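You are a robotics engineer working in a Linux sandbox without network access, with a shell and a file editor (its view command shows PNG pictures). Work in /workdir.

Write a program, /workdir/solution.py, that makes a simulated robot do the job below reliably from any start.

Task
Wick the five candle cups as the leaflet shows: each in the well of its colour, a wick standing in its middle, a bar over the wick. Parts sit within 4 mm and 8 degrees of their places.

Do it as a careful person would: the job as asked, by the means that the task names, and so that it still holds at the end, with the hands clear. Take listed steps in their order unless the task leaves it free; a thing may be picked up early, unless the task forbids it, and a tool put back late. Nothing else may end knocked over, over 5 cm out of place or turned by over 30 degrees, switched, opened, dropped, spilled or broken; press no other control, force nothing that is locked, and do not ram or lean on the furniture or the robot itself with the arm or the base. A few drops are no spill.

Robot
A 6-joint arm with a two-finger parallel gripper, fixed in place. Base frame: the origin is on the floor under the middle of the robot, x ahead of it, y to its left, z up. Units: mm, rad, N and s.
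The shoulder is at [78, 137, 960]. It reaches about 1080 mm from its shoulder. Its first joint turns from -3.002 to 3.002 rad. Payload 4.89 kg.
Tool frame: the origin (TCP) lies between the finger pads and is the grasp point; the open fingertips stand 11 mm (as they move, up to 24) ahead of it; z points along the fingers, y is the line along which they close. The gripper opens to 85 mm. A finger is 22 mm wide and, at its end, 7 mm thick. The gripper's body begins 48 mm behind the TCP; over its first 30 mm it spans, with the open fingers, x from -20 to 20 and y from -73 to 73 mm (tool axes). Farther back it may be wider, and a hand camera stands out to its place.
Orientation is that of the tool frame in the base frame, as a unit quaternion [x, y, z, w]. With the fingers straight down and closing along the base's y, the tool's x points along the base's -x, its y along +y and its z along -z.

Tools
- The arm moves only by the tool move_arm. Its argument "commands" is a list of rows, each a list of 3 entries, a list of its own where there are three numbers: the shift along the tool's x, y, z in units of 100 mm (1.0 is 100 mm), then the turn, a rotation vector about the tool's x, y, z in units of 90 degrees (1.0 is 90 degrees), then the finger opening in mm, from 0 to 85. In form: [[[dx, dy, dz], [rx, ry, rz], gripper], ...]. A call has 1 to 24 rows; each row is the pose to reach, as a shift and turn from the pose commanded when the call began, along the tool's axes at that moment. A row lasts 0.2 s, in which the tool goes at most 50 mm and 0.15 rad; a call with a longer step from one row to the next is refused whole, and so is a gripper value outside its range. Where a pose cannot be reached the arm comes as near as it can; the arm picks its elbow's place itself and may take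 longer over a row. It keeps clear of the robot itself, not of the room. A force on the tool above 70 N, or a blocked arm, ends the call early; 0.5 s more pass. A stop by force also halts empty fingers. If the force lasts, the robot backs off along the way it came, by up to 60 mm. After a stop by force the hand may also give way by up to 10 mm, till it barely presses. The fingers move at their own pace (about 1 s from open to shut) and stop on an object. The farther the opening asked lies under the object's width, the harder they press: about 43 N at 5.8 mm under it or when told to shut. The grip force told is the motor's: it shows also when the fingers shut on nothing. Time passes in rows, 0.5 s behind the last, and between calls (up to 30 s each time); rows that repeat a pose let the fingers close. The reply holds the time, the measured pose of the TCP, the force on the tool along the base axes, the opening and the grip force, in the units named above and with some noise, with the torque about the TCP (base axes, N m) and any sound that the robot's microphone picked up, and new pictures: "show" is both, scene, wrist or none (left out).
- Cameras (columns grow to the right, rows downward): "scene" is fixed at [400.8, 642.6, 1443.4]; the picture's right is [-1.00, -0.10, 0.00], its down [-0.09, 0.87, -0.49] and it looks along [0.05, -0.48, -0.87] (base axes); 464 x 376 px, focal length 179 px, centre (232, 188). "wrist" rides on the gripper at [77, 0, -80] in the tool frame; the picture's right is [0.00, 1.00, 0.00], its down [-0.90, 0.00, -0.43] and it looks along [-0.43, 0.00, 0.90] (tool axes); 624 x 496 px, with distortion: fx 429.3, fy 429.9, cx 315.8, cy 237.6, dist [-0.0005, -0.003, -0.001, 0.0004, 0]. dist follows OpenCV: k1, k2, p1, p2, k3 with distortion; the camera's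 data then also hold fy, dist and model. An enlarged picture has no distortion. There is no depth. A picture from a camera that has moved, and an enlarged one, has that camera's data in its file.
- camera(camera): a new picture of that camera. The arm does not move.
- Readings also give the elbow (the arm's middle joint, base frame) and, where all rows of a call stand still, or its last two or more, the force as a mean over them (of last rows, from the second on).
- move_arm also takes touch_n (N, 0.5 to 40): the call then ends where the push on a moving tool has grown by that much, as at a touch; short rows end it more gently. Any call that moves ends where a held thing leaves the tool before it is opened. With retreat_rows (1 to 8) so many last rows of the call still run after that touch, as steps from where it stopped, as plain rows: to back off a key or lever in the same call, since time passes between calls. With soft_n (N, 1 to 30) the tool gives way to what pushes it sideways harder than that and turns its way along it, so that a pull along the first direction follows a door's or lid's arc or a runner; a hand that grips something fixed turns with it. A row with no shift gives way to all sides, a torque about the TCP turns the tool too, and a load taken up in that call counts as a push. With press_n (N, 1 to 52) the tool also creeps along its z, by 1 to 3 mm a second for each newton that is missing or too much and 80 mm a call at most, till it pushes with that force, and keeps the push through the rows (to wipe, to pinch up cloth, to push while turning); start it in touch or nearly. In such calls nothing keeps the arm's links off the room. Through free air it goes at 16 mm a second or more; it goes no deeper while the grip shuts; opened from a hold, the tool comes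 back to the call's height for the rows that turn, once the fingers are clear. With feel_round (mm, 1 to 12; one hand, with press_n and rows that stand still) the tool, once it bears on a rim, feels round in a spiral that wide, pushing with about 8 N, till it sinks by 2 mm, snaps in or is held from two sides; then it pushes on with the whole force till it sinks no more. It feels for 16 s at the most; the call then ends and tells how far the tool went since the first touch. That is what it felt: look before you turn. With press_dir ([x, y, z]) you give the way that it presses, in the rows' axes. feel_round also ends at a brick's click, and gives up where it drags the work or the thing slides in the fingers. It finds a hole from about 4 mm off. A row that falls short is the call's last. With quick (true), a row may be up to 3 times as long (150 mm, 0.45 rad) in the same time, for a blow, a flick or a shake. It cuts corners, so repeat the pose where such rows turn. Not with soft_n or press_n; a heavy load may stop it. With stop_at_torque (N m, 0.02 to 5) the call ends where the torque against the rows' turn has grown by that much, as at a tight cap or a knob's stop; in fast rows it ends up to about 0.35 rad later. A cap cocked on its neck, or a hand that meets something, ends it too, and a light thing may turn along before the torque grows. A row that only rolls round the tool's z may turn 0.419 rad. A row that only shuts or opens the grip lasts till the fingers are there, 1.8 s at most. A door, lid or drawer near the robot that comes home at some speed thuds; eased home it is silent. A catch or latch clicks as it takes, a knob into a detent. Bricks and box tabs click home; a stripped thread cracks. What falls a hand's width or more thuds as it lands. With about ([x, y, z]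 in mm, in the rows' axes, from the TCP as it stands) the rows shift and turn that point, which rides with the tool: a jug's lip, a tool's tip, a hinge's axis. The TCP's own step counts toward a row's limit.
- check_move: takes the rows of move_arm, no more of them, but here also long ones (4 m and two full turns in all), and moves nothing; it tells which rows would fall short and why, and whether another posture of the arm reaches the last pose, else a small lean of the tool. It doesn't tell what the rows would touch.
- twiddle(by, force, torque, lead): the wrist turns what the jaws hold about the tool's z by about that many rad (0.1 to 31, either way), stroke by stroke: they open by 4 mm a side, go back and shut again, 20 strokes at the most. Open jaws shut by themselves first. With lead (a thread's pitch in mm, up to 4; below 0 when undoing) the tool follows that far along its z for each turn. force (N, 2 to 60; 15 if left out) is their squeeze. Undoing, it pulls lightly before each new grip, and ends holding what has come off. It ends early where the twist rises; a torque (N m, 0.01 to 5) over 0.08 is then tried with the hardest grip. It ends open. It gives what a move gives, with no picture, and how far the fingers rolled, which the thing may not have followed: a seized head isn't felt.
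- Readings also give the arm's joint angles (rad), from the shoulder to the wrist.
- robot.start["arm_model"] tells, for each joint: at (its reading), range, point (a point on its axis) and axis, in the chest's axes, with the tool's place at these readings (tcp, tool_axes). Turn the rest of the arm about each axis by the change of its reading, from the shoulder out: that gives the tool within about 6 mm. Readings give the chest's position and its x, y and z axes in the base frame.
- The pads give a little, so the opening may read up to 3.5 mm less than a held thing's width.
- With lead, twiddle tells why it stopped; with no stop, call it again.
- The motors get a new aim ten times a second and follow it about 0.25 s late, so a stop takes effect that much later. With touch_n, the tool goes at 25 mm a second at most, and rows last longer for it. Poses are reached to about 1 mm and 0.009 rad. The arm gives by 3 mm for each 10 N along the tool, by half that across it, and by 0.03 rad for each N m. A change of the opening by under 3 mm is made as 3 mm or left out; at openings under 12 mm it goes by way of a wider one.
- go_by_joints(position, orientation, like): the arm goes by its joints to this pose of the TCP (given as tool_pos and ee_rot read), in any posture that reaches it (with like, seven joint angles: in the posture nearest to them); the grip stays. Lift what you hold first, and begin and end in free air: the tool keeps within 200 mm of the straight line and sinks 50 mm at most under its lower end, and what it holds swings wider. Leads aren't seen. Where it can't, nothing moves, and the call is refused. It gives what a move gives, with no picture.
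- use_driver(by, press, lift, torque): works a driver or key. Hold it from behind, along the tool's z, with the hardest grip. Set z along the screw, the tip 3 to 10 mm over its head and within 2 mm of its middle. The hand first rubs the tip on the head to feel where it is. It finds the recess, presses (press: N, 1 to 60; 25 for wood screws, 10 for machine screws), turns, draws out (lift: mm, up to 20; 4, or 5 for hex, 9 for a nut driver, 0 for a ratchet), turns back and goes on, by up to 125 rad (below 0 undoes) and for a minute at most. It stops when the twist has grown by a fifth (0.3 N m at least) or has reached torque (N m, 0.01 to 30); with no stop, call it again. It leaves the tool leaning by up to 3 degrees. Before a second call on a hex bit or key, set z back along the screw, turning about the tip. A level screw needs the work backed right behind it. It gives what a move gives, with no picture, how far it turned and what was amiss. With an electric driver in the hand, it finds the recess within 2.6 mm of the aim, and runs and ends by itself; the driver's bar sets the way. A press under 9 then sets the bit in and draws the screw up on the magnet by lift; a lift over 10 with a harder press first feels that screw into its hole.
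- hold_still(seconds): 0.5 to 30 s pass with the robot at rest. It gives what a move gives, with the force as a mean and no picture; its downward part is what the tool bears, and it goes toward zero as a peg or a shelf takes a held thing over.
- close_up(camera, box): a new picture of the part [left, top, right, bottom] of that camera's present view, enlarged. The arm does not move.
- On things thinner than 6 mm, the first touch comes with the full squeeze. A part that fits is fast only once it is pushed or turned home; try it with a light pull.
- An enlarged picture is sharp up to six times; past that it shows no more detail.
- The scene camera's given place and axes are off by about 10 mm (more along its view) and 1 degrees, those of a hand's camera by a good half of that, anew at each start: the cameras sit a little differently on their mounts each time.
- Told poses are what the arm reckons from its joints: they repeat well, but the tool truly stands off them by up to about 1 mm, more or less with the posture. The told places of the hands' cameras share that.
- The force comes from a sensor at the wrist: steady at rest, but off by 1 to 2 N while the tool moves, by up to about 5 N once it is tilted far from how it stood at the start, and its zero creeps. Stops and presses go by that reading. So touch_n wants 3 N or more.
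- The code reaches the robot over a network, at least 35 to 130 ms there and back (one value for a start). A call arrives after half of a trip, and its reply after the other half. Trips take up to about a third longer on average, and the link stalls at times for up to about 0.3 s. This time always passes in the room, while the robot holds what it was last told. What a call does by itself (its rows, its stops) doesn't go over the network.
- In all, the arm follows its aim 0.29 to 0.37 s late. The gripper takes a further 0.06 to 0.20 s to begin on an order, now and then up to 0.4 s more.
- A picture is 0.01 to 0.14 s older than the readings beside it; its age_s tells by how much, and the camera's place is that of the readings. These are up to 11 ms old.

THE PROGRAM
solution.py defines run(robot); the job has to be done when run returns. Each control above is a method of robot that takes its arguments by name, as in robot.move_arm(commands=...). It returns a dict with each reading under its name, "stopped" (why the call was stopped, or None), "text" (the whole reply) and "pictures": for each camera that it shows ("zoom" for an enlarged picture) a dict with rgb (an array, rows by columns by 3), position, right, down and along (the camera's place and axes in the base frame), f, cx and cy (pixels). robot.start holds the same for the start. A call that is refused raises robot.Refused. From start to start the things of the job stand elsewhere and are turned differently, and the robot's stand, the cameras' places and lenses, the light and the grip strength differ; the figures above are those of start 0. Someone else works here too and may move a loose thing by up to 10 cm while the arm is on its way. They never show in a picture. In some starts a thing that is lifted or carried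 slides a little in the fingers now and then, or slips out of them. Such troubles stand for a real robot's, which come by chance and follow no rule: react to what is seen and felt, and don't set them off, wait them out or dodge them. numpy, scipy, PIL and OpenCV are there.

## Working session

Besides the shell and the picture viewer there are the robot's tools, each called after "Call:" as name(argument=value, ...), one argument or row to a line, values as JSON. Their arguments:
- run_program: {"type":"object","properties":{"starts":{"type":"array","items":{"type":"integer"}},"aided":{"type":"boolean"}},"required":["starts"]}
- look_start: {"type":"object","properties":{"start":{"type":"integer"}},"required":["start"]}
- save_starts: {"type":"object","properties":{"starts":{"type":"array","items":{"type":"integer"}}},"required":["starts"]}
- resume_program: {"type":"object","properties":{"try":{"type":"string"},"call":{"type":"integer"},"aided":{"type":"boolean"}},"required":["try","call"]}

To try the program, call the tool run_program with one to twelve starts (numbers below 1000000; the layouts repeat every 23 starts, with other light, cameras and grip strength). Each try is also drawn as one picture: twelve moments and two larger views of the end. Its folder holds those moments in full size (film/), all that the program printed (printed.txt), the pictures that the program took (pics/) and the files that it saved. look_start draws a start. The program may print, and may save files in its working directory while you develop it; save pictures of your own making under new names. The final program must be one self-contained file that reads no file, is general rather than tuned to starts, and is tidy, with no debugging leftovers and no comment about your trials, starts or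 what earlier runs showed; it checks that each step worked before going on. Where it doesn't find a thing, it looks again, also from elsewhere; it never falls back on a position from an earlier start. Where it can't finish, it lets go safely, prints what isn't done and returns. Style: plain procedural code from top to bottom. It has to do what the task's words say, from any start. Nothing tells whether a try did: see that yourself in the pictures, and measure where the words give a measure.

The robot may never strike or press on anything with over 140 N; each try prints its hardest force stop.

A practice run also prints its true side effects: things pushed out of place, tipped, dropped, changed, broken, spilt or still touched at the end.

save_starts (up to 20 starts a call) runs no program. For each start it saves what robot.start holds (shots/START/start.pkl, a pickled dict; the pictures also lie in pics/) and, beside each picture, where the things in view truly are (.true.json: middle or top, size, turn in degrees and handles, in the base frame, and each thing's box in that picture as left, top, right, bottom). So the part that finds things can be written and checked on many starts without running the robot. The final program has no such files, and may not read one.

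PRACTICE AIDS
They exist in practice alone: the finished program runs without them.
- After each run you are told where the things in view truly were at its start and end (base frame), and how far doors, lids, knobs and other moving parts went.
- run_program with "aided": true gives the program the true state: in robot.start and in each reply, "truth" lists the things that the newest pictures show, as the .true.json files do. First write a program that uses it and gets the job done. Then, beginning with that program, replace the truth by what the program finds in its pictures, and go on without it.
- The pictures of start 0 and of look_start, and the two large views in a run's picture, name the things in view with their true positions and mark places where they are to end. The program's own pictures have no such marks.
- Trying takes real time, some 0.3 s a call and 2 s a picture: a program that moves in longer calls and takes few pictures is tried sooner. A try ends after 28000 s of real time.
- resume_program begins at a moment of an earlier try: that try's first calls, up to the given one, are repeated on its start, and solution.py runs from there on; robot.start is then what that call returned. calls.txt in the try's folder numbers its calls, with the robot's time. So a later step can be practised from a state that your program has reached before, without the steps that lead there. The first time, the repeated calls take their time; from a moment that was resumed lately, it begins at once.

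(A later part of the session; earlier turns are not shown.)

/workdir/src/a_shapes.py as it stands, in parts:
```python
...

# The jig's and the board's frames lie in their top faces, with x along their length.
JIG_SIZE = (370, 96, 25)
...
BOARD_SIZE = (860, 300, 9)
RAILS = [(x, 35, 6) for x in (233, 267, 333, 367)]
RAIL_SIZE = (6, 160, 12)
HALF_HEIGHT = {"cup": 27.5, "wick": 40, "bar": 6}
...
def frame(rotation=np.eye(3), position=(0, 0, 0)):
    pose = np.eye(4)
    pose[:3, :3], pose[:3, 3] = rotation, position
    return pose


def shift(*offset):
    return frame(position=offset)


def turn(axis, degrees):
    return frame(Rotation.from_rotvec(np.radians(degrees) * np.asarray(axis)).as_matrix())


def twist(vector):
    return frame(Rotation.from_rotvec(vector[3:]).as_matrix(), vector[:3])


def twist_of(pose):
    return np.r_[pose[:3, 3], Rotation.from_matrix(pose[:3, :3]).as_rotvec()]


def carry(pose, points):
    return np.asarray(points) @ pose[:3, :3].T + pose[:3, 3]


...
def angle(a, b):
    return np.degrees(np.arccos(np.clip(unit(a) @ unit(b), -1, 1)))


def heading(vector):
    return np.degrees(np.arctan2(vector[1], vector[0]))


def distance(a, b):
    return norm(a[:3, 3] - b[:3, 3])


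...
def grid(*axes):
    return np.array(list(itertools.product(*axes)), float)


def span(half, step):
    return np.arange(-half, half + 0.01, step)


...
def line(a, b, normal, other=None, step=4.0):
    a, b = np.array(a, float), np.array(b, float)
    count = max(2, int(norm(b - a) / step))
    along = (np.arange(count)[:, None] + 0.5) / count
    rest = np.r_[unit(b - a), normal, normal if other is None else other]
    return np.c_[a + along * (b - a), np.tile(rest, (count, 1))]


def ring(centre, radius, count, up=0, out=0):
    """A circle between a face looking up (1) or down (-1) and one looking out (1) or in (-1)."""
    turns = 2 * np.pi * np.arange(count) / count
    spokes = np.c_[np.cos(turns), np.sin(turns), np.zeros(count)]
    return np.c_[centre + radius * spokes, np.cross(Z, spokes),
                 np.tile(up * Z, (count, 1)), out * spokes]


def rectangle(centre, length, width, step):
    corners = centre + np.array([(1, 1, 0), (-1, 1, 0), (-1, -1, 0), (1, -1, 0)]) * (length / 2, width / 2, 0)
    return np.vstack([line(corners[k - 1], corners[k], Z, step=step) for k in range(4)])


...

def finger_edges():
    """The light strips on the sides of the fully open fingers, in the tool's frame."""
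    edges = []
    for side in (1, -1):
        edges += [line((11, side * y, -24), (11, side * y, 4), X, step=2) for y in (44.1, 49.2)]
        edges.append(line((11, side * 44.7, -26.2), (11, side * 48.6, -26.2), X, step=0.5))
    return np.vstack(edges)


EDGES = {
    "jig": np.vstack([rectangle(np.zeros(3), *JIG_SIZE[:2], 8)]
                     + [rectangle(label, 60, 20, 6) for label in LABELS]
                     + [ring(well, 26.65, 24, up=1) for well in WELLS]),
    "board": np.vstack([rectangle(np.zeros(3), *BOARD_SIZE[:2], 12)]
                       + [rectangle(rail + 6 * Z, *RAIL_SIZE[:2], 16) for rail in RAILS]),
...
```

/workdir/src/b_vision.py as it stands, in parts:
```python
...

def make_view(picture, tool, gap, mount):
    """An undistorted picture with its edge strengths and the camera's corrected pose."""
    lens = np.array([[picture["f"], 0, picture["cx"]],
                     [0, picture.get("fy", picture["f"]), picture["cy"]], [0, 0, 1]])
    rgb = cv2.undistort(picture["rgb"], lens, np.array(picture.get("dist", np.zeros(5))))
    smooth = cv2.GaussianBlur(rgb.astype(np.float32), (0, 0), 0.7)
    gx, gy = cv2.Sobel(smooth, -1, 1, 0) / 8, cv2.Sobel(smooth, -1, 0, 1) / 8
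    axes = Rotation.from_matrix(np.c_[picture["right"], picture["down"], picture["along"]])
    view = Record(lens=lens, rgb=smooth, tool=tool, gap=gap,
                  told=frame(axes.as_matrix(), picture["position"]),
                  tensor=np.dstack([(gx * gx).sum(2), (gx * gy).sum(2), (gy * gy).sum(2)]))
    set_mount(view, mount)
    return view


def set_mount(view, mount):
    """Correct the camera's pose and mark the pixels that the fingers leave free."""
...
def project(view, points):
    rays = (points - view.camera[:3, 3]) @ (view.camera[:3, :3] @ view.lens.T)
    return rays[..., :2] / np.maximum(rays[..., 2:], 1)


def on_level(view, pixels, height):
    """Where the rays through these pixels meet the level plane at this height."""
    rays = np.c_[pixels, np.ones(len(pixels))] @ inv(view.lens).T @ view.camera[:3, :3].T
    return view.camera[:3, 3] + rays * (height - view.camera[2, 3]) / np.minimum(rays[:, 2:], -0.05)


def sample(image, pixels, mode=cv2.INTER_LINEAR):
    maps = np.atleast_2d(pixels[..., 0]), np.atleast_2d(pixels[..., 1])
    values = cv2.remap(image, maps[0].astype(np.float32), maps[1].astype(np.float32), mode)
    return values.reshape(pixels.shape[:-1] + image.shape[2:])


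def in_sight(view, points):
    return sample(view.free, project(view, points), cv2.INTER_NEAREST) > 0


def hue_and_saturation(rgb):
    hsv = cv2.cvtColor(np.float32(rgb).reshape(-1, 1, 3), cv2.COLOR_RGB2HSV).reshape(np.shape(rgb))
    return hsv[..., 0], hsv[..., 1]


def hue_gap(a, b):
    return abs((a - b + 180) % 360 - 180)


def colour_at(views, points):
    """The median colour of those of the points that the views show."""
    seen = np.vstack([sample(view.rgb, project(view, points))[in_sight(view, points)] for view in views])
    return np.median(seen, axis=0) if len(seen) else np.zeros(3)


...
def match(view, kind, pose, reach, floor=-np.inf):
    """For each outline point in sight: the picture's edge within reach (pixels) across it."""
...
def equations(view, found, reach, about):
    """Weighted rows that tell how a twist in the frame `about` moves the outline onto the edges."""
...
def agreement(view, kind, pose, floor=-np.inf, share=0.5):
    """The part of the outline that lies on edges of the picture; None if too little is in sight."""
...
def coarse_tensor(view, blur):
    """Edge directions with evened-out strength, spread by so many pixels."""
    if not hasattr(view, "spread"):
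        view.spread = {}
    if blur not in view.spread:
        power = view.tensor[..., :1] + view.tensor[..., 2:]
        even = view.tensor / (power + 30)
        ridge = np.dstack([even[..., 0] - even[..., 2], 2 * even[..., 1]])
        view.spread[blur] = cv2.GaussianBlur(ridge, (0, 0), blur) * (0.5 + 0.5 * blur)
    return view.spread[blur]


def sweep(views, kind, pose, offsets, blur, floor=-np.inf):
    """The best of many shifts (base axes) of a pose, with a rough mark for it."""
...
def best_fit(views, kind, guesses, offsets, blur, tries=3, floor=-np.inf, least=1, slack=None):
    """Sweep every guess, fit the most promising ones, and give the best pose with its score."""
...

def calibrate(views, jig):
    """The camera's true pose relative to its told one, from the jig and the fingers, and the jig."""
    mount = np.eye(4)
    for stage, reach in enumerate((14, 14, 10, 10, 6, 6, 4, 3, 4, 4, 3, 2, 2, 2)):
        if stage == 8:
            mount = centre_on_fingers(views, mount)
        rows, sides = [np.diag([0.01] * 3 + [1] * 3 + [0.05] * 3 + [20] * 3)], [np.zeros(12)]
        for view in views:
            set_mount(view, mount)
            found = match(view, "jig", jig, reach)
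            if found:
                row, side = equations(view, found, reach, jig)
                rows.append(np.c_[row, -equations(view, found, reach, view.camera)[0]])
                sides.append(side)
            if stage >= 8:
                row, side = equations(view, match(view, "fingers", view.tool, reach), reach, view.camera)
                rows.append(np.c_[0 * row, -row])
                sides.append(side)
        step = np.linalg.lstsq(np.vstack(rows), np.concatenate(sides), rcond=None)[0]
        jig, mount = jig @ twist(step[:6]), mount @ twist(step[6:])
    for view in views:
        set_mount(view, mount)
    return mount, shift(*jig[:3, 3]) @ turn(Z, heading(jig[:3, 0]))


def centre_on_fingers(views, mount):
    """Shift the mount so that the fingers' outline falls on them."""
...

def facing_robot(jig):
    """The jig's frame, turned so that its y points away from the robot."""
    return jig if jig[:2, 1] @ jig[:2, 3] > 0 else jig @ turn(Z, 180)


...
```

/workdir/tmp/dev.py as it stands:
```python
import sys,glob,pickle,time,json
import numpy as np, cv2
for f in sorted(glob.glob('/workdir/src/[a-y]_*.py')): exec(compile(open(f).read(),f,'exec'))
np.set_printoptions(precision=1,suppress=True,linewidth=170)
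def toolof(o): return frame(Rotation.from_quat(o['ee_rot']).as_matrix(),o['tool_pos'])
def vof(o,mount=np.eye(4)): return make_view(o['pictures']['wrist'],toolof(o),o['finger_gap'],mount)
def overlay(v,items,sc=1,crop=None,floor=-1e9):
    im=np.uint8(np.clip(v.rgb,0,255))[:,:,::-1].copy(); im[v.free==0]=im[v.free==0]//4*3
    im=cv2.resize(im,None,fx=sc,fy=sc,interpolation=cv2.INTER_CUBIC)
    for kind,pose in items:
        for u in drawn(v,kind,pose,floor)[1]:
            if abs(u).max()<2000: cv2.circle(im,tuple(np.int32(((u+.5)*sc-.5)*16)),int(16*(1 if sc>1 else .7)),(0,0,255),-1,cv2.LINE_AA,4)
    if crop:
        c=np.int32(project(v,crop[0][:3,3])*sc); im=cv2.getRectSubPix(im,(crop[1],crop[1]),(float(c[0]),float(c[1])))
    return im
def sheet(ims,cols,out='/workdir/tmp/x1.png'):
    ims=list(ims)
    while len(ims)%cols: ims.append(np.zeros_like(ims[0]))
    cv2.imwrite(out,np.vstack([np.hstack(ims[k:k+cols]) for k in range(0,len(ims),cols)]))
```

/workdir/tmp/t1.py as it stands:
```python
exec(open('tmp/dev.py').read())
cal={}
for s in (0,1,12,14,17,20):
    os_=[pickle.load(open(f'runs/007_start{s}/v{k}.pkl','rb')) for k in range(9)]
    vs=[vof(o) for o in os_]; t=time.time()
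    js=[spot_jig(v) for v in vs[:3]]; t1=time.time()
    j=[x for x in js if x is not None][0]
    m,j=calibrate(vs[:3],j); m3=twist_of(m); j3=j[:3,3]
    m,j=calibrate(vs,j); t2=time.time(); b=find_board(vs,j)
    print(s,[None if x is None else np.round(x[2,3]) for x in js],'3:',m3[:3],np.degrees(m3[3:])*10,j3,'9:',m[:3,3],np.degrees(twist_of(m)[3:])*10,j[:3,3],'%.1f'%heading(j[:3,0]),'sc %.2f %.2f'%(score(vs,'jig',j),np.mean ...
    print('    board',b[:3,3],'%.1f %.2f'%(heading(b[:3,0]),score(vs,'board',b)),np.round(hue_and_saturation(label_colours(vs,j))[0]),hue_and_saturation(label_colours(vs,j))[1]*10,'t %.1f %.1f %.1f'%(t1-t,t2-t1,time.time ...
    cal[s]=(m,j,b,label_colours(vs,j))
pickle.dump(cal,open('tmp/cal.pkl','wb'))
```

```bash
cd /workdir; python3 - <<'E'
s=open('src/b_vision.py').read()
a=s.index('def calibrate('); b=s.index('def facing_robot')
s=s[:a]+'''def centre_on_fingers(views):
    """A shift of the camera's mount that lets the open fingers' outline fall on them."""
    riding = [Record(**{**vars(view), "camera": inv(view.tool) @ view.told}) for view in views]
    axes, pose = riding[0].camera[:3, :3], np.eye(4)
    for offsets, blur in ((grid(span(12, 1), span(12, 1), span(28, 2)), 2.5),
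                          (grid(span(2, 0.4), span(2, 0.4), span(4, 0.8)), 1)):
        pose, _ = sweep(riding, "fingers", pose, offsets @ axes.T, blur)
    return shift(*(-pose[:3, 3] @ axes))


def calibrate(views, jig):
    """The camera's true pose relative to its told one, from the fingers and the jig, and the jig."""
    mount = centre_on_fingers(views)
    for view in views:
        set_mount(view, mount)
    jig, _ = sweep(views, "jig", jig, grid(span(12, 3), span(12, 3), span(24, 3)), 4)
    for reach in (10, 10, 8, 6, 4, 3, 3, 2, 2, 2):
        rows, sides = [np.diag([0.01] * 3 + [1] * 3 + [0.05] * 3 + [20] * 3)], [np.zeros(12)]
        for view in views:
            found = match(view, "jig", jig, reach)
            if found:
                row, side = equations(view, found, reach, jig)
                rows.append(np.c_[row, -equations(view, found, reach, view.camera)[0]])
                sides.append(side)
            row, side = equations(view, match(view, "fingers", view.tool, 3), 3, view.camera)
            rows.append(np.c_[0 * row, -row])
            sides.append(side)
        step = np.linalg.lstsq(np.vstack(rows), np.concatenate(sides), rcond=None)[0]
        jig, mount = jig @ twist(step[:6]), mount @ twist(step[6:])
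        for view in views:
            set_mount(view, mount)
    return mount, shift(*jig[:3, 3]) @ turn(Z, heading(jig[:3, 0]))


'''+s[b:]
open('src/b_vision.py','w').write(s)
E
python3 tmp/t1.py | grep -v board | sed 's/np.float64//g'; python3 - <<'E'
exec(open('/workdir/tmp/dev.py').read())
cal=pickle.load(open('tmp/cal.pkl','rb'))
m,j,b,_=cal[14]
vs=[vof(pickle.load(open(f'runs/007_start14/v{k}.pkl','rb')),m) for k in (3,4)]
# ortho picture at rail height with 10 mm ticks
ims=[]
for v in vs:
    g=grid(np.arange(150,-90,-.4),np.arange(190,440,.4))[:,::-1]
    P=carry(b,np.c_[g,np.full(len(g),12.)]).reshape(600,625,3)
    im=np.uint8(sample(v.rgb,project(v,P)))[:,:,::-1].copy()
    for r in RAILS: cv2.rectangle(im,(int((r[0]-3-190)/.4),int((150-r[1]-80)/.4)),(int((r[0]+3-190)/.4),int((150-r[1]+80)/.4)),(0,0,255))
    ims.append(im)
sheet(ims,2)
E
```

```text
0 [(763.0), (763.0), (763.0)] 3: [ -3.3  -0.2 -13. ] [-2.5  1.6  4.2] [404.9 684.3 775.4] 9: [ -3.3  -0.  -12.3] [-1.6  1.6  3.5] [404.7 684.3 774.7] -0.0 sc 0.93 0.71
1 [(768.0), (767.0), (767.0)] 3: [-0.2  3.5 -6.7] [ 0.3  0.7 -2.8] [301.6 720.2 774.5] 9: [-0.4  3.3 -6.6] [ 0.3  1.  -3.4] [301.6 720.2 774.2] -179.0 sc 0.92 0.79
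12 [(773.0), (773.0), (773.0)] 3: [ 4.5 -0.3 -2.4] [1.9 1.3 3.9] [254.7 683.4 774. ] 9: [ 4.7 -0.4 -2.5] [1.6 0.8 4.1] [254.6 683.4 774.3] 0.0 sc 0.93 0.67
14 [(782.0), (780.0), (781.0)] 3: [3.4 3.4 7.5] [-0.2 -7.1  3.2] [106.  683.5 774.7] 9: [3. 4. 8.] [ 0.9 -6.4  3.1] [106.1 683.7 774. ] -0.0 sc 0.92 0.68
17 [(790.0), (789.0), (789.0)] 3: [-2.1 -1.  11.4] [-0.3  3.6  2. ] [354.9 674.6 778.4] 9: [-1.7 -2.4 15.2] [0.1 2.9 1.4] [355.  674.7 774.2] -0.3 sc 0.94 0.49
20 [(771.0), (772.0), (772.0)] 3: [ 1.  -4.2 -4.1] [-1.2  1.1 -2.8] [405.5 683.4 774. ] 9: [ 1.  -4.2 -4.2] [-1.5  1.1 -1.8] [405.6 683.4 774.2] 0.0 sc 0.94 0.72
```

View /workdir/tmp/x1.png

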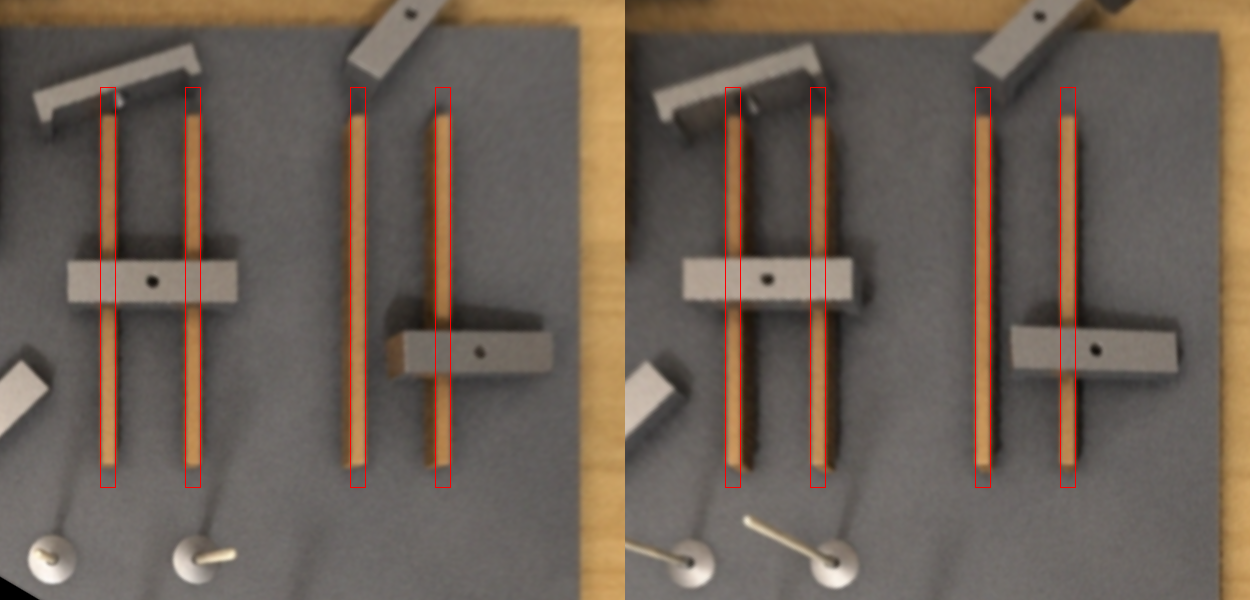

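```bash
cd /workdir; sed -i 's/RAIL_SIZE = (6, 160, 12)/RAIL_SIZE = (6, 140, 12)/' src/a_shapes.py; python3 - <<'E'
exec(open('/workdir/tmp/dev.py').read())
cal=pickle.load(open('tmp/cal.pkl','rb')); ims=[]
for s in (17,0):
  m,j,b,_=cal[s]
  vs=[vof(pickle.load(open(f'runs/007_start{s}/v{k}.pkl','rb')),m) for k in range(9)]
  print(s,centre_on_fingers(vs[:3])[:3,3],centre_on_fingers(vs)[:3,3],m[:3,3],np.array([agreement(v,'fingers',v.tool) for v in vs])*100)
  f=match(vs[0],'fingers',vs[0].tool,3); print(f.offset[::3],np.int32(f.weight[::3]*10))
  for k in (0,1,2):
    v=vs[k]; v.free[:]=1; im=overlay(v,[('fingers',v.tool)],2)[600:,:]; ims.append(np.hstack([im[:,60:380],im[:,900:1220]]))
sheet(ims,3)
E
```

```text
17 [-1.6 -1.  11.2] [-1.4 -0.6 11.2] [-1.7 -2.4 15.2] [54.  50.1 15.5 15.3 65.1 69.3 68.4 70.6 34.6]
[ 0.8  0.6  0.5  0.4  0.4 -3.   0.2  0.1  0.1  0.  -3.  -3.   2.4  2.2  1.9  1.7  1.6  2.8  2.5  2.3  2.  -3.  -3.  -3. ] [9 9 9 9 9 0 9 9 9 9 0 0 9 9 9 9 9 9 9 9 9 0 0 0]
0 [ -3.4  -0.  -12.8] [ -3.4   0.4 -12.8] [ -3.3  -0.  -12.3] [85.5 45.2 49.9 72.3 73.6 93.2 88.  82.6 50.5]
[-0.2 -0.4 -0.3 -0.3 -0.4 -0.5 -0.5 -0.5 -0.4 -0.5  1.5  1.5  0.4  0.4  0.2  0.5  0.1  0.6  0.6  0.5  1.1 -2.2 -2.3 -2.5] [9 9 9 9 9 9 9 9 9 9 9 9 9 9 9 9 9 9 9 9 9 9 9 9]
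```

View /workdir/tmp/x1.png

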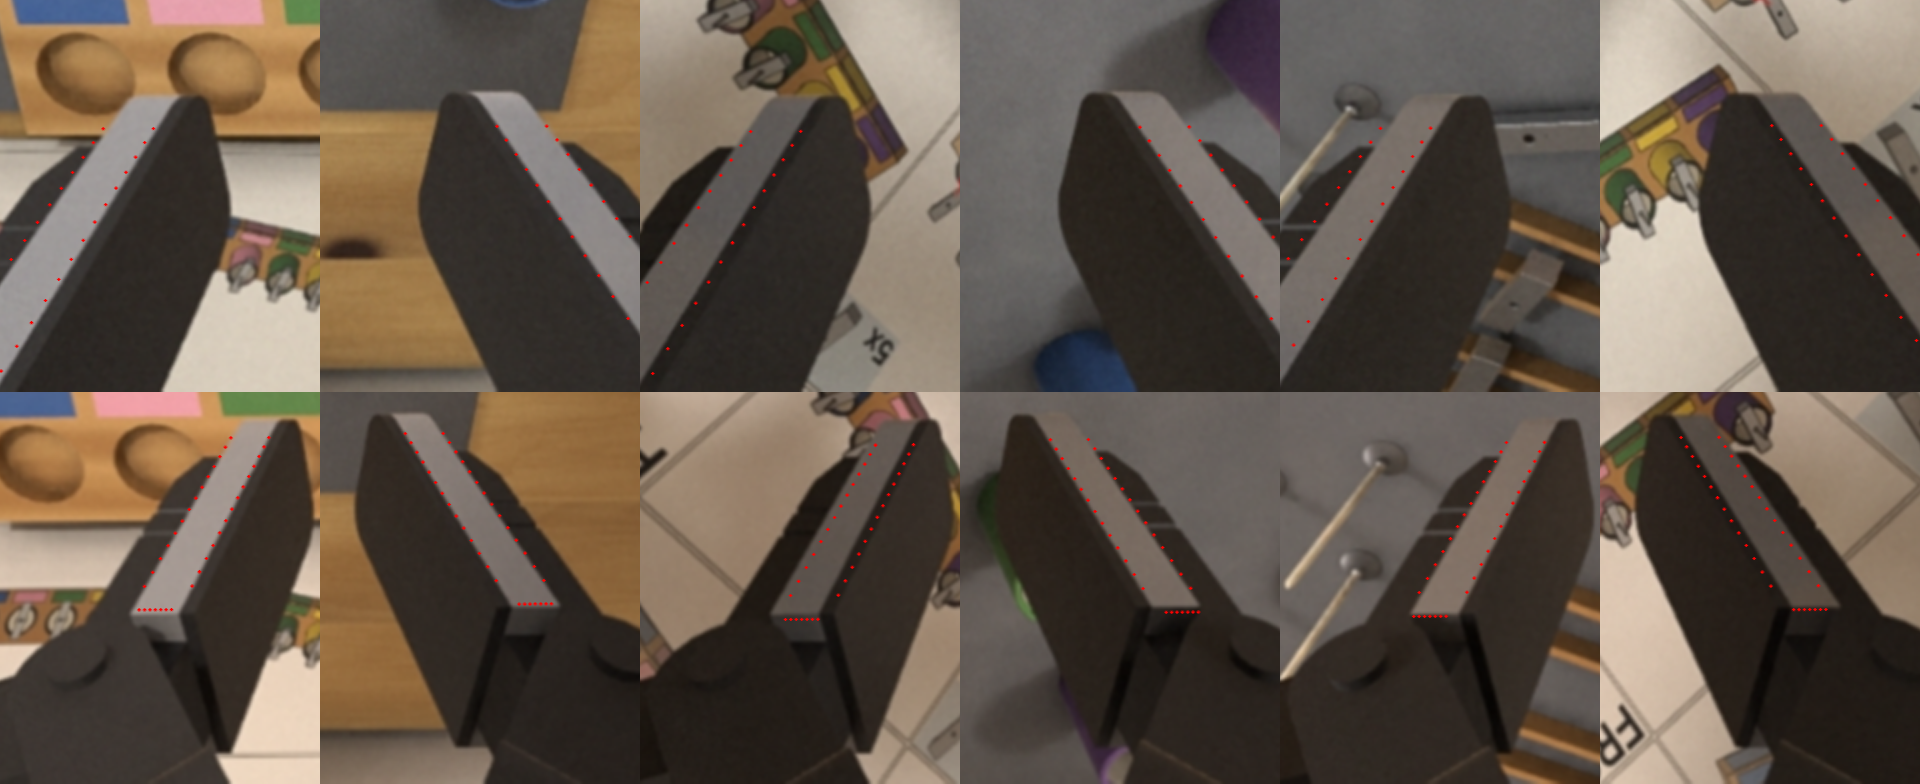

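```bash
cd /workdir; python3 - <<'E'
exec(open('/workdir/tmp/dev.py').read())
np.set_printoptions(precision=2)
cal=pickle.load(open('tmp/cal.pkl','rb'))
for s in (17,0):
  m,j,b,_=cal[s]
  os_=[pickle.load(open(f'runs/007_start{s}/v{k}.pkl','rb')) for k in range(9)]
  vs=[vof(o,m) for o in os_]
  M0=inv(vs[0].tool)@vs[0].told
  for o,v in zip(os_,vs):
    M=inv(v.tool)@v.told; d=twist_of(M@inv(M0))
    am=pickle.load(open(f'shots/{s}/start.pkl','rb'))['arm_model']; T=np.eye(4)
    for q,a,p,ax in zip(o['joint angles'],am['at'],am['point'],am['axis']):
        T=T@shift(*p)@turn(ax,np.degrees(q-a))@shift(*-np.array(p))
    fk=carry(T,am['tcp'])+[0,0,960]
    print(s,M[:3,3],np.degrees(d[3:]),'world',v.tool[:3,:3]@(M[:3,3]-[77,0,-80]),'tool-fk',o['tool_pos']-fk,o['pictures']['wrist']['age_s'])
E
```

```text
17 [ 76.08  -0.02 -80.04] [ 0.  0. -0.] world [ 0.02  0.92 -0.04] tool-fk [-0.09 -0.24  0.43] 0.091
17 [ 76.66  -0.64 -80.2 ] [-0.09 -0.08  0.07] world [0.03 0.72 0.2 ] tool-fk [ 0.22  0.11 -0.23] 0.102
17 [ 76.29   0.33 -80.17] [-0.02 -0.07 -0.01] world [0.44 0.65 0.17] tool-fk [-0.23 -0.21  0.12] 0.096
17 [ 76.31   0.5  -80.19] [ 0.03 -0.12  0.02] world [-0.08  0.85  0.2 ] tool-fk [-0.7   0.55 -0.19] 0.09
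17 [ 76.6   -0.48 -80.3 ] [-0.07 -0.02 -0.04] world [0.16 0.61 0.3 ] tool-fk [ 0.2  -0.16 -0.06] 0.084
17 [ 76.28  -0.27 -80.01] [ 0.04 -0.    0.05] world [ 0.27  0.7  -0.17] tool-fk [ 1.07 -0.29  1.09] 0.089
17 [ 76.1   -0.11 -80.68] [-0.03  0.04  0.17] world [0.11 1.08 0.33] tool-fk [ 0.6  -0.25 -0.42] 0.07
17 [ 76.47  -0.11 -79.78] [-0.06 -0.11  0.11] world [-0.04  0.44 -0.39] tool-fk [ 0.31 -0.4  -0.2 ] 0.095
17 [ 76.95  -1.02 -79.91] [-0.15 -0.01 -0.02] world [ 0.13  1.01 -0.09] tool-fk [ 0.32 -0.27 -0.15] 0.099
0 [ 75.75  -0.12 -80.26] [0. 0. 0.] world [0.12 1.26 0.16] tool-fk [-0.11  0.11  0.06] 0.02
0 [ 76.55  -0.83 -79.78] [-0.07 -0.03  0.05] world [ 0.03  0.94 -0.23] tool-fk [ 0.2  -0.22  0.62] 0.036
0 [ 76.46   0.51 -79.85] [-0.02 -0.14  0.06] world [ 0.21  0.71 -0.15] tool-fk [-0.63  0.5  -0.08] 0.041
0 [ 76.7    0.1  -80.22] [ 0.   -0.18  0.01] world [0.06 0.31 0.22] tool-fk [-0.44  0.8  -0.64] 0.038
0 [ 76.32  -0.59 -80.11] [-0.07 -0.09 -0.02] world [0.1  0.9  0.12] tool-fk [-0.19 -0.06  0.71] 0.018
0 [ 76.07  -0.24 -80.16] [-0.15 -0.05 -0.02] world [ 0.24  0.94 -0.08] tool-fk [ 0.12 -0.05 -0.33] 0.014
0 [ 75.94  -0.39 -80.14] [-0.1  -0.13 -0.09] world [ 0.4   1.04 -0.23] tool-fk [-0.79 -0.04 -0.61] 0.044
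0 [ 76.39  -0.27 -80.24] [-0.04 -0.04  0.04] world [0.03 0.7  0.02] tool-fk [-0.52 -0.33 -0.9 ] 0.018
0 [ 76.6   -0.62 -79.88] [-0.   -0.07  0.04] world [-0.28  0.68 -0.12] tool-fk [ 0.   -0.14  0.03] 0.014
```

```bash
cd /workdir; python3 - <<'E'
s=open('src/a_shapes.py').read()
s=s.replace('''# The jig's and the board's frames''','''CAMERA_PLACE = (77, 0, -80)
CAMERA_AXES = np.array([(0, 1, 0), (-0.9028, 0, -0.43), (-0.43, 0, 0.9028)]).T

# The jig's and the board's frames''')
a=s.index('def finger_edges'); b=s.index('EDGES = {')
s=s[:a]+'''def finger_edges():
    """The light strips and the pads' rims of the fully open fingers, in the tool's frame."""
    ends = [((11, 44.1, -24), (11, 44.1, 4)), ((11, 49.2, -24), (11, 49.2, 4)),
            ((11, 44.7, -26.2), (11, 48.6, -26.2)), ((9.6, 44.2, 9.6), (9.6, 48, 9.6)),
            ((-11, 42.8, -20), (-11, 42.8, 4)), ((-6, 42.8, 11), (6, 42.8, 11))]
    return np.vstack([line(a * side, b * side, X, step=norm(a - b) / 8)
                      for a, b in np.array(ends) for side in ((1, 1, 1), (1, -1, 1))])


'''+s[b:]
open('src/a_shapes.py','w').write(s)
s=open('src/b_vision.py').read()
s=s.replace("def make_view(picture, tool, gap, mount):","def make_view(picture, gap, mount):")
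s=s.replace('''    view = Record(lens=lens, rgb=smooth, tool=tool, gap=gap,
                  told=frame(axes.as_matrix(), picture["position"]),
''','''    told = frame(axes.as_matrix(), picture["position"])
    view = Record(lens=lens, rgb=smooth, gap=gap, told=told, spread={},
                  tool=told @ inv(frame(CAMERA_AXES, CAMERA_PLACE)),
''')
s=s.replace('''    if not hasattr(view, "spread"):
        view.spread = {}
''','')
open('src/b_vision.py','w').write(s)
E
sed -i "s/make_view(o\['pictures'\]\['wrist'\],toolof(o),/make_view(o['pictures']['wrist'],/" tmp/dev.py; python3 tmp/t1.py | grep -v board | sed 's/np.float64//g'; python3 - <<'E'
exec(open('/workdir/tmp/dev.py').read())
np.set_printoptions(precision=2)
print(np.array([(inv(toolof(o))@frame(np.eye(3),o['pictures']['wrist']['position']))[:3,3] for o in (pickle.load(open(f'shots/{s}/start.pkl','rb')) for s in range(26))]).std(0))
cal=pickle.load(open('tmp/cal.pkl','rb'))
for s in cal:
  m,j,b,_=cal[s]; R=[]
  for k in range(9):
    v=vof(pickle.load(open(f'runs/007_start{s}/v{k}.pkl','rb')),m)
    f=match(v,'fingers',v.tool,4); 
    # offset in mm, sign: outward in the picture (x) or downward
    sg=np.where(abs(f.normals[:,0])>0.3,np.sign(f.normals[:,0]*(f.pixels[:,0]-316)),np.sign(f.normals[:,1]))
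    R.append(np.where(f.weight>.5,f.offset*sg,np.nan))
  R=np.array(R); n=R.shape[1]
  print(s,n,np.nanmedian(R[:,:96].reshape(9,12,8),axis=(0,2)) if n==96 else '')
E
```

```text
0 [(763.0), (763.0), (763.0)] 3: [ -3.6   1.  -12. ] [-0.3  2.1  3.2] [404.8 684.6 774.1] 9: [ -3.6   1.  -12. ] [-0.3  2.1  3.5] [404.7 684.5 774.3] 0.0 sc 0.94 0.89
1 [(768.0), (767.0), (767.0)] 3: [-0.3  4.  -6.4] [ 1.   0.9 -2.9] [301.5 720.3 774.2] 9: [-0.4  4.  -6.5] [ 1.1  1.  -3.4] [301.5 720.3 774.2] -179.0 sc 0.95 0.90
12 [(773.0), (773.0), (773.0)] 3: [ 5.  -1.1 -2.7] [0.7 0.5 4.2] [254.7 683.3 774.4] 9: [ 5.  -1.1 -2.7] [0.6 0.3 4. ] [254.7 683.3 774.6] 0.0 sc 0.94 0.91
14 [(782.0), (780.0), (781.0)] 3: [2.5 3.3 7.8] [-0.2 -5.5  3. ] [106.  683.5 774.6] 9: [2.5 3.4 7.8] [-0.1 -5.6  3. ] [106.  683.5 774.4] -0.0 sc 0.94 0.90
17 [(790.0), (789.0), (789.0)] 3: [-2.3 -1.4 14.6] [1.3 3.9 0.2] [354.8 674.8 774.7] 9: [-2.1 -1.5 14.7] [1.  3.6 1.5] [354.9 674.8 774.8] -0.3 sc 0.94 0.70
20 [(771.0), (772.0), (772.0)] 3: [ 1.3 -4.8 -4.4] [-2.4  0.7 -2. ] [405.5 683.3 774.6] 9: [ 1.3 -4.8 -4.4] [-2.4  0.6 -1.8] [405.6 683.3 774.5] -0.0 sc 0.95 0.91
[0.76 0.57 1.06]
0 96 [ 0.31  0.33  0.21  0.12  0.17  0.51 -0.59 -0.68 -0.37 -0.49 -0.94 -0.78]
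1 96 [ 0.3   0.35  0.15  0.1   0.2   0.68 -0.97 -0.72 -0.5  -0.53 -1.02 -0.82]
12 96 [ 0.2   0.14  0.25  0.17  0.44  0.14 -0.35 -0.58 -0.42 -0.39 -0.73 -1.03]
14 96 [ 0.27  0.33  0.23  0.17  0.47  0.15 -0.52 -0.86 -0.48 -0.46 -0.98 -1.11]
17 96 [ 0.37  0.38  0.13  0.08   nan   nan  0.31  0.3  -0.6  -0.55 -0.3  -0.38]
20 96 [ 0.22  0.19  0.22  0.2   0.46  0.18 -0.87 -0.96 -0.44 -0.4  -0.86 -0.93]<stdin>:14: RuntimeWarning: All-NaN slice encountered
```

```bash
cd /workdir; python3 - <<'E'
s=open('src/a_shapes.py').read()
s=s.replace("44.1, -24), (11, 44.1, 4)), ((11, 49.2, -24), (11, 49.2, 4))","44.15, -24), (11, 44.15, 4)), ((11, 49.25, -24), (11, 49.25, 4))").replace("(9.6, 44.2, 9.6), (9.6, 48, 9.6)","(9.7, 44.2, 9.7), (9.7, 48, 9.7)").replace("42.8","42.6")
open('src/a_shapes.py','w').write(s)
E
cat > src/c_find.py <<'E'

# ---------------------------------------------------------------- finding the parts

MAP_STEP = 1.5
ACCEPT = {"cup": 0.45, "wick": 0.5, "bar": 0.5}


def ground(world, points):
    """The height of the table, the board or the jig under these points."""
    points = np.asarray(points, float)
    heights = np.full(points.shape[:-1], world.board[2, 3] - BOARD_SIZE[2])
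    for pose, size in ((world.board, BOARD_SIZE), (world.jig, JIG_SIZE)):
        inside = (abs(carry(inv(pose), points)[..., :2]) < np.array(size[:2]) / 2).all(-1)
        heights = np.where(inside, pose[2, 3], heights)
    return heights


def ground_map(world):
    """A grid of points on the ground, over the board and the table around it."""
    x, y = np.meshgrid(span(570, MAP_STEP), np.arange(-390, 280, MAP_STEP))
    points = carry(world.board, np.dstack([x, y, 0 * x]))
    points[..., 2] = ground(world, points)
    return points


def map_of(views, points, layer):
    """The mean of layer(view, pixels) over the views that show each point of a grid."""
    total, count = 0, 0
    for view in views:
        pixels = project(view, points)
        free = sample(view.free, pixels, cv2.INTER_NEAREST)[..., None]
        total, count = total + np.atleast_3d(layer(view, pixels)) * free, count + free
    return np.float32(total / np.maximum(count, 1.3))


def peaks(values, count, least, spacing):
    rows, columns = np.nonzero((values >= cv2.dilate(values, np.ones((spacing, spacing)))) & (values > least))
    order = np.argsort(-values[rows, columns])[:count]
    return list(zip(rows[order], columns[order]))


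def stroke(degrees, length, along=0.0, across=0.0):
    """A filter that averages a map over a line at this heading and offset."""
    kernel = np.zeros((55, 55), np.float32)
    points = carry(turn(Z, degrees), grid(along + span(length / 2, 0.5), [across], [0]))
    columns, rows = np.int32(np.round(27 + points[:, :2] / MAP_STEP)).T
    np.add.at(kernel, (rows, columns), 1 / len(points))
    return kernel


def cup_colour(world, views, pose):
    """The number of the well whose label has the colour of the cup at this pose, or None."""
    hues, saturations = hue_and_saturation(world.colours)
    hue, saturation = hue_and_saturation(colour_at(views, carry(pose, ring(27.5 * Z, 24.3, 24)[:, :3])))
    well = int(np.argmin(hue_gap(hues, hue)))
    return well if hue_gap(hues[well], hue) < 25 and saturation > 0.4 * saturations[well] else None


def cup_seeds(world, views):
    seeds = []
    for view in views:
        hue, saturation = hue_and_saturation(view.rgb)
        for tint, vivid in zip(*hue_and_saturation(world.colours)):
            mask = (hue_gap(hue, tint) < (6 if 30 < tint < 70 else 20)) & (saturation > 0.8 * vivid)
            mask = cv2.morphologyEx(np.uint8(mask) & view.free, cv2.MORPH_CLOSE, np.ones((5, 5), np.uint8))
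            for contour in cv2.findContours(mask, cv2.RETR_EXTERNAL, cv2.CHAIN_APPROX_SIMPLE)[0]:
                centre, sides, _ = cv2.minAreaRect(contour)
                spot = on_level(view, [centre], world.board[2, 3] + 30)[0]
                scale = (spot - view.camera[:3, 3]) @ view.camera[:3, 2] / view.lens[0, 0]
                local = carry(inv(world.board), spot)
                if (40 < min(sides) * scale and max(sides) * scale < 115 and abs(local[0]) < 570
                        and -390 < local[1] < 230 and all(norm(spot - seed) > 14 for seed in seeds)):
                    seeds.append(spot)
    for seed in seeds:
        place = shift(seed[0], seed[1], ground(world, seed) + 27)
        guesses = ([place, place @ turn(Y, 180)]
                   + [shift(0, 0, -3) @ place @ turn(Z, yaw) @ turn(Y, 17) for yaw in range(0, 360, 45)]
                   + [place @ turn(Z, yaw) @ turn(Y, 90) for yaw in range(0, 360, 20)])
        yield guesses, grid(span(15, 3), span(15, 3), [-7, 0, 7])


def wick_seeds(world, views):
    for view in views:
        light = view.rgb.min(axis=2)
        ridge = cv2.morphologyEx(light, cv2.MORPH_TOPHAT, np.ones((11, 11)))
        view.ridge = cv2.dilate(np.minimum(ridge / (0.3 * light + 10), 1), np.ones((2, 2)))
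    points = ground_map(world)
    levels = [map_of(views, points + height * Z, lambda view, pixels: sample(view.ridge, pixels))[..., 0]
              for height in (5, 15, 30, 45, 60, 75)]
    for spot in peaks(np.mean(levels[1:], axis=0) + np.min(levels[1:], axis=0), 12, 0.6, 9):
        yield [shift(*(points[spot] + 40 * Z))], grid(span(4, 1), span(4, 1), [0])
    yaws = np.arange(0, 180, 4)
    lines = np.array([cv2.filter2D(levels[0], -1, stroke(yaw, 70)) for yaw in yaws])
    for spot in peaks(lines.max(0) - np.median(lines, axis=0), 10, 0.3, 21):
        way = turn(Z, yaws[np.argmax(lines[:, spot[0], spot[1]])] + heading(world.board[:3, 0]))
        place = shift(*(points[spot] + 6 * Z)) @ way
        yield ([place @ turn(Z, yaw) @ turn(Y, tilt) for yaw in (0, 180) for tilt in (96, 89)],
               grid(span(15, 1.5), span(3, 1), [-3, 0, 3]) @ way[:3, :3].T)


def bar_seeds(world, views):
    def edges_and_greyness(view, pixels):
        flat = sample(view.rgb, pixels)
        gx, gy = cv2.Sobel(flat, -1, 1, 0) / 8, cv2.Sobel(flat, -1, 0, 1) / 8
        xx, xy, yy = (gx * gx).sum(2), (gx * gy).sum(2), (gy * gy).sum(2)
        grey = flat.min(2) > 0.66 * flat.max(2)
        return np.dstack([(xx - yy) / (xx + yy + 30), 2 * xy / (xx + yy + 30), grey])

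    points, yaws, best = ground_map(world), np.arange(0, 180, 7.5), 0
    for height in (11, 18):
        cosine, sine, grey = cv2.split(map_of(views, points + height * Z, edges_and_greyness))
        marks = []
        for yaw in yaws:
            across = cosine * np.cos(np.radians(2 * yaw)) + sine * np.sin(np.radians(2 * yaw))
            sides = [cv2.filter2D(np.maximum(-across, 0), -1, stroke(yaw, 60, across=y)) for y in (7, -7)]
            ends = cv2.filter2D(np.maximum(across, 0), -1,
                                stroke(yaw + 90, 10, across=32.5) + stroke(yaw + 90, 10, across=-32.5))
            inside = cv2.filter2D(grey, -1, stroke(yaw, 60))
            marks.append((np.minimum(*sides) + 0.3 * ends) * inside ** 2)
        best = np.maximum(best, np.float32(marks))
    for spot in peaks(best.max(0), 22, 0.25, 11):
        way = turn(Z, yaws[np.argmax(best[:, spot[0], spot[1]])] + heading(world.board[:3, 0]))
        place = shift(*(points[spot] + 8 * Z)) @ way
        yield ([place @ turn(Y, pitch) @ turn(X, roll) for pitch in (0, 11, -11)
                for roll in (0, 28, -28, 90, -90, 180)],
               grid(span(6, 2), span(6, 2), span(7.5, 2.5)) @ way[:3, :3].T)


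def lowest(kind, pose):
    return carry(pose, EDGES[kind][:, :3] if kind != "wick" else np.vstack([EDGES[kind][:, :3], 40 * Z]))[:, 2].min()


def is_real(world, views, kind, pose):
    """Whether a fitted part rests at a possible height and has a possible colour."""
    if not -13 < lowest(kind, pose) - world.board[2, 3] < (30 if kind == "cup" else 90):
        return False
    if kind == "cup":
        return cup_colour(world, views, pose) is not None
    middle = grid([0], [0], span(28, 4)) if kind == "wick" else grid(span(28, 4), [0], [3])
    colour = colour_at(views, carry(pose, middle))
    return colour.min() > 0.6 * colour.max()


def same_thing(kind, a, b):
    return distance(a, b) < {"cup": 40, "wick": 15, "bar": 13}[kind]


def find_parts(world, views, kind):
    """The parts of this kind that at least two of the views show, the surest first."""
    found = []
    for guesses, offsets in {"cup": cup_seeds, "wick": wick_seeds, "bar": bar_seeds}[kind](world, views):
        near = [view for view in views if in_sight(view, guesses[0][None, :3, 3])[0]]
        near = sorted(near, key=lambda view: distance(view.camera, guesses[0]))[:5]
        if len(near) < 2:
            continue
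        pose, mark = best_fit(near, kind, guesses, offsets, 2 if kind == "cup" else 1.2, tries=4, least=2)
        if mark > ACCEPT[kind] and is_real(world, near, kind, pose):
            found.append(Record(kind=kind, pose=pose, mark=mark,
                                colour=cup_colour(world, near, pose) if kind == "cup" else None))
    parts = []
    for part in sorted(found, key=lambda part: -part.mark):
        if not any(same_thing(kind, part.pose, other.pose) or (kind == "cup" and part.colour == other.colour)
                   for other in parts):
            parts.append(part)
    return parts

E
cat > tmp/t2.py <<'E'
exec(open('tmp/dev.py').read())
cal=pickle.load(open('tmp/cal.pkl','rb'))
NM={'cup':'candle cup','wick':'tabbed wick','bar':'centring bar'}
for k in ACCEPT: ACCEPT[k]=0.3
res={}
for s in map(int,sys.argv[2:] or cal):
    m,j,b,col=cal[s]; world=Record(jig=j,board=b,colours=col)
    os_=[pickle.load(open(f'runs/007_start{s}/v{k}.pkl','rb')) for k in range(9)]
    vs=[vof(o,m) for o in os_]
    T={(t['name'],tuple(t['centre'])):t for o in os_ for t in o['truth']}.values()
    for kind in sys.argv[1].split(','):
        t0=time.time(); P=find_parts(world,vs,kind); tr=[t for t in T if t['name']==NM[kind]]; out=[]; hit=set()
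        for p in P:
            d=[norm(p.pose[:3,3]-t['centre']) for t in tr]; i=np.argmin(d)
            if d[i]<12: hit.add(i); out.append('%.2f e%.1f dz%.1f t%d/%d'%(p.mark,d[i],p.pose[2,3]-tr[i]['centre'][2],angle(p.pose[:3,2],Z),tr[i]['tilt']))
            else: out.append('FALSE %.2f %s'%(p.mark,np.int32(p.pose[:3,3])))
        print(s,kind,'%.1fs'%(time.time()-t0),' | '.join(out),'MISS' if len(hit)<len(tr) else '',[t['centre'] for i,t in enumerate(tr) if i not in hit] or '')
        res[s,kind]=[(p.kind,p.pose) for p in P]
pickle.dump(res,open('tmp/res.pkl','wb'))
E
python3 tmp/t1.py >/dev/null; python3 tmp/t2.py cup,wick,bar
```

```text
0 cup 2.4s 0.81 e0.4 dz0.0 t14/15 | 0.81 e0.3 dz0.0 t0/0 | 0.79 e0.4 dz0.4 t0/0 | 0.77 e0.7 dz0.0 t0/0 | 0.76 e0.3 dz0.1 t13/14  
0 wick 3.2s 0.83 e0.9 dz0.6 t0/0 | 0.83 e0.9 dz0.8 t0/0 | 0.80 e0.7 dz0.3 t0/0 | 0.71 e0.6 dz0.3 t0/0 | FALSE 0.55 [477 637 751] | FALSE 0.44 [312 431 776] | FALSE 0.31 [331 389 777] MISS [[518.0, 384.0, 780.0]]
0 bar 7.4s 0.77 e1.0 dz-0.5 t0/0 | 0.76 e1.1 dz-0.7 t1/0 | 0.73 e1.2 dz-0.7 t1/0 | 0.67 e2.2 dz-0.9 t11/0 | FALSE 0.54 [327 741 775] | FALSE 0.50 [292 763 755] | FALSE 0.47 [370 750 757] | FALSE 0.47 [412 737 781] | FALSE 0.46 [365 742 774] | FALSE 0.46 [440 741 776] | FALSE 0.45 [305 761 757] | FALSE 0.42 [440 752 757] | FALSE 0.42 [551 740 776] | FALSE 0.41 [463 740 777] | FALSE 0.40 [423 750 757] | FALSE 0.39 [518 738 782] | FALSE 0.35 [676 582 763] MISS [[764.0, 715.0, 753.0]]
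1 cup 2.5s 0.91 e1.4 dz-0.3 t179/0 | 0.81 e1.5 dz-0.8 t0/0 | 0.74 e1.9 dz-1.3 t0/0 | 0.72 e2.1 dz0.0 t177/0 | 0.72 e1.8 dz-0.7 t0/0  
1 wick 2.9s 0.85 e1.4 dz-0.2 t0/0 | 0.84 e1.3 dz-0.2 t0/0 | 0.82 e1.4 dz-0.4 t0/0 | 0.76 e1.6 dz-0.5 t0/0 | 0.75 e1.1 dz0.2 t0/0 | FALSE 0.36 [-75 624 794]  
1 bar 7.9s 0.81 e1.9 dz-0.8 t1/0 | 0.78 e1.8 dz-0.7 t15/14 | 0.77 e1.9 dz-0.9 t0/0 | 0.77 e2.1 dz-0.6 t1/0 | 0.70 e1.7 dz-0.7 t1/0 | FALSE 0.46 [612 775 751] | FALSE 0.43 [609 688 758] | FALSE 0.41 [232 755 771] | FALSE 0.38 [556 736 754] | FALSE 0.34 [608 758 762] | FALSE 0.33 [619 729 766] | FALSE 0.32 [618 709 764]  
12 cup 2.4s 0.90 e0.8 dz0.2 t179/0 | 0.89 e0.9 dz0.4 t179/0 | 0.81 e1.0 dz0.6 t0/0 | 0.59 e1.0 dz0.8 t179/0 MISS [[146.0, 492.0, 776.0]]
12 wick 3.0s 0.85 e0.9 dz0.6 t0/0 | 0.82 e1.0 dz0.3 t0/0 | 0.82 e0.8 dz-0.1 t95/96 | 0.75 e1.4 dz0.6 t0/0 | 0.74 e1.2 dz0.7 t0/0 | FALSE 0.53 [324 633 751] | FALSE 0.49 [578 735 750] | FALSE 0.48 [389 731 777] | FALSE 0.43 [632 705 754] | FALSE 0.41 [-88 474 787] | FALSE 0.38 [-82 522 784]  
12 bar 8.4s 0.77 e0.7 dz0.3 t32/31 | 0.72 e0.8 dz-0.3 t1/0 | 0.71 e1.1 dz-0.8 t10/0 | 0.70 e1.1 dz0.1 t10/11 | 0.56 e1.5 dz0.3 t8/12 | FALSE 0.47 [133 758 761] | FALSE 0.44 [348 739 778] | FALSE 0.43 [153 739 776] | FALSE 0.43 [307 739 777] | FALSE 0.43 [224 739 777] | FALSE 0.42 [325 641 788] | FALSE 0.40 [ 86 743 768] | FALSE 0.39 [383 734 783] | FALSE 0.38 [321 740 776]  
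14 cup 2.5s 0.90 e1.0 dz0.2 t179/0 | 0.75 e1.2 dz-0.0 t0/0 | 0.74 e1.4 dz0.9 t13/14 | 0.72 e1.1 dz-0.1 t0/0 MISS [[107.0, 468.0, 776.0]]
14 wick 2.9s 0.83 e1.5 dz0.3 t0/0 | 0.82 e1.5 dz0.4 t0/0 | 0.81 e1.6 dz0.6 t0/0 | 0.75 e1.4 dz0.5 t0/0 | 0.73 e1.6 dz0.5 t0/0 | FALSE 0.55 [246 734 773] | FALSE 0.50 [178 633 751] | FALSE 0.42 [336 706 757]  
14 bar 8.2s 0.74 e1.4 dz-0.7 t2/0 | 0.73 e1.8 dz-0.7 t10/12 | 0.71 e1.3 dz-0.6 t2/0 | 0.64 e1.5 dz-0.5 t89/90 | 0.63 e1.7 dz-1.7 t8/11 | FALSE 0.49 [113 743 769] | FALSE 0.44 [187 753 751] | FALSE 0.44 [209 754 757] | FALSE 0.43 [-29 649 773] | FALSE 0.42 [266 757 754] | FALSE 0.38 [348 579 757] | FALSE 0.37 [252 757 754] | FALSE 0.36 [138 746 764] | FALSE 0.34 [344 724 747] | FALSE 0.32 [386 619 763]  
17 cup 2.7s 0.93 e0.9 dz0.8 t179/0 | 0.91 e1.1 dz0.4 t179/0 | 0.84 e0.4 dz-0.4 t179/0 | 0.82 e1.1 dz-0.4 t0/0 | 0.79 e0.7 dz-0.3 t0/0  
17 wick 2.5s 0.84 e1.2 dz0.6 t0/0 | 0.83 e1.5 dz1.0 t0/0 | 0.79 e0.6 dz0.5 t0/0 | 0.75 e1.2 dz0.3 t0/0 | 0.69 e1.1 dz1.0 t0/0 | FALSE 0.60 [428 627 751] | FALSE 0.41 [ 23 461 794] | FALSE 0.39 [168 483 790]  
17 bar 7.2s 0.90 e1.0 dz-0.4 t17/14 | 0.80 e1.2 dz-0.6 t13/14 | 0.77 e0.8 dz-0.4 t0/0 | 0.75 e0.8 dz-0.1 t2/0 | 0.75 e1.5 dz-1.0 t1/0 | FALSE 0.52 [567 753 750] | FALSE 0.45 [407 758 748] | FALSE 0.45 [657 546 758] | FALSE 0.41 [681 585 760]  
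20 cup 1.8s 0.93 e1.1 dz0.4 t179/0 | 0.92 e1.1 dz0.3 t179/0 | 0.84 e1.0 dz0.3 t0/0 | 0.76 e0.9 dz-0.6 t0/0 | 0.75 e1.8 dz-1.3 t16/16  
20 wick 2.8s 0.85 e1.1 dz0.4 t0/0 | 0.82 e1.1 dz-0.0 t0/0 | 0.80 e1.4 dz0.6 t95/96 | 0.77 e1.2 dz0.3 t0/0 | 0.75 e1.5 dz0.7 t0/0 | FALSE 0.54 [474 633 751] | FALSE 0.46 [ 37 520 787] | FALSE 0.44 [ 57 565 782] | FALSE 0.32 [ 37 431 783]  
20 bar 7.8s 0.77 e1.2 dz-0.8 t10/11 | 0.77 e1.1 dz-0.7 t1/0 | 0.76 e1.1 dz0.4 t8/9 | 0.76 e1.2 dz-1.0 t1/0 | 0.67 e1.4 dz-0.0 t0/0 | FALSE 0.57 [416 751 755] | FALSE 0.48 [306 763 753] | FALSE 0.47 [366 739 776] | FALSE 0.43 [439 743 764] | FALSE 0.41 [337 754 752] | FALSE 0.40 [388 753 753] | FALSE 0.40 [289 752 755] | FALSE 0.38 [723 571 759] | FALSE 0.37 [507 753 753] | FALSE 0.37 [686 570 761] | FALSE 0.35 [535 734 783] | FALSE 0.34 [702 587 766] | FALSE 0.33 [557 731 773]  
```

```bash
cd /workdir; python3 - <<'E'
exec(open('/workdir/tmp/dev.py').read())
np.set_printoptions(precision=2)
L=lambda n:pickle.load(open(f'runs/005_start6/{n}.pkl','rb'))[0]
vs=[make_view(L(f'c{k}'),85,np.eye(4)) for k in range(8)]
m,j=calibrate(vs,shift(205,684,774)); print(j[:3,3])
ims=[]
bv=[make_view(L(f'b{k}'),85,m) for k in (1,2,3)]
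g=[shift(495,689,757)@turn(Z,-53)@turn(X,r) for r in (90,-90)]
p,sc=best_fit(bv,'bar',g,grid(span(3,1),span(3,1),span(3,1)),1.5); print(p[:3,3],sc)
for k in (1,3):
    v=make_view(L(f'b{k}z'),85,m); v.free[:]=1; q=fit([v],'bar',p,(10,8,6,4,3,2,2)); print(q[:3,3]); ims.append(overlay(v,[('bar',q)],1.3,(q,640))[160:480])
uv=[make_view(L(f'u{k}'),85,m) for k in (0,1)]
p,sc=best_fit(uv,'cup',[shift(245,469,776.5)],grid(span(3,1),span(3,1),span(3,1)),1.5); print(p[:3,3],sc)
i2=[]
for k in (0,1):
    v=make_view(L(f'u{k}z'),85,m); v.free[:]=1; q=fit([v],'cup',p,(4,3,2,2),slack=(1,1,.01,1e-4,1e-4,1e-4)); print(q[:3,3]); i2.append(overlay(v,[('cup',q)],1.3,(q,640)))
v=make_view(L('c7z'),85,m); v.free[:]=1; q=fit([v],'jig',j,(6,4,3,2)); i2.append(overlay(v,[('jig',q)],1.3,(q,640)))
sheet([np.vstack(ims)]+i2[1:],3)
E
```

```text
[202.79 684.39 774.73]
[492.73 689.99 757.08] 0.7321712112783001
[492.97 690.21 757.14]
[492.26 689.65 756.3 ]
[243.32 469.7  775.91] 0.7233958818976894
[243.25 469.68 775.91]
[243.23 469.72 775.91]
```

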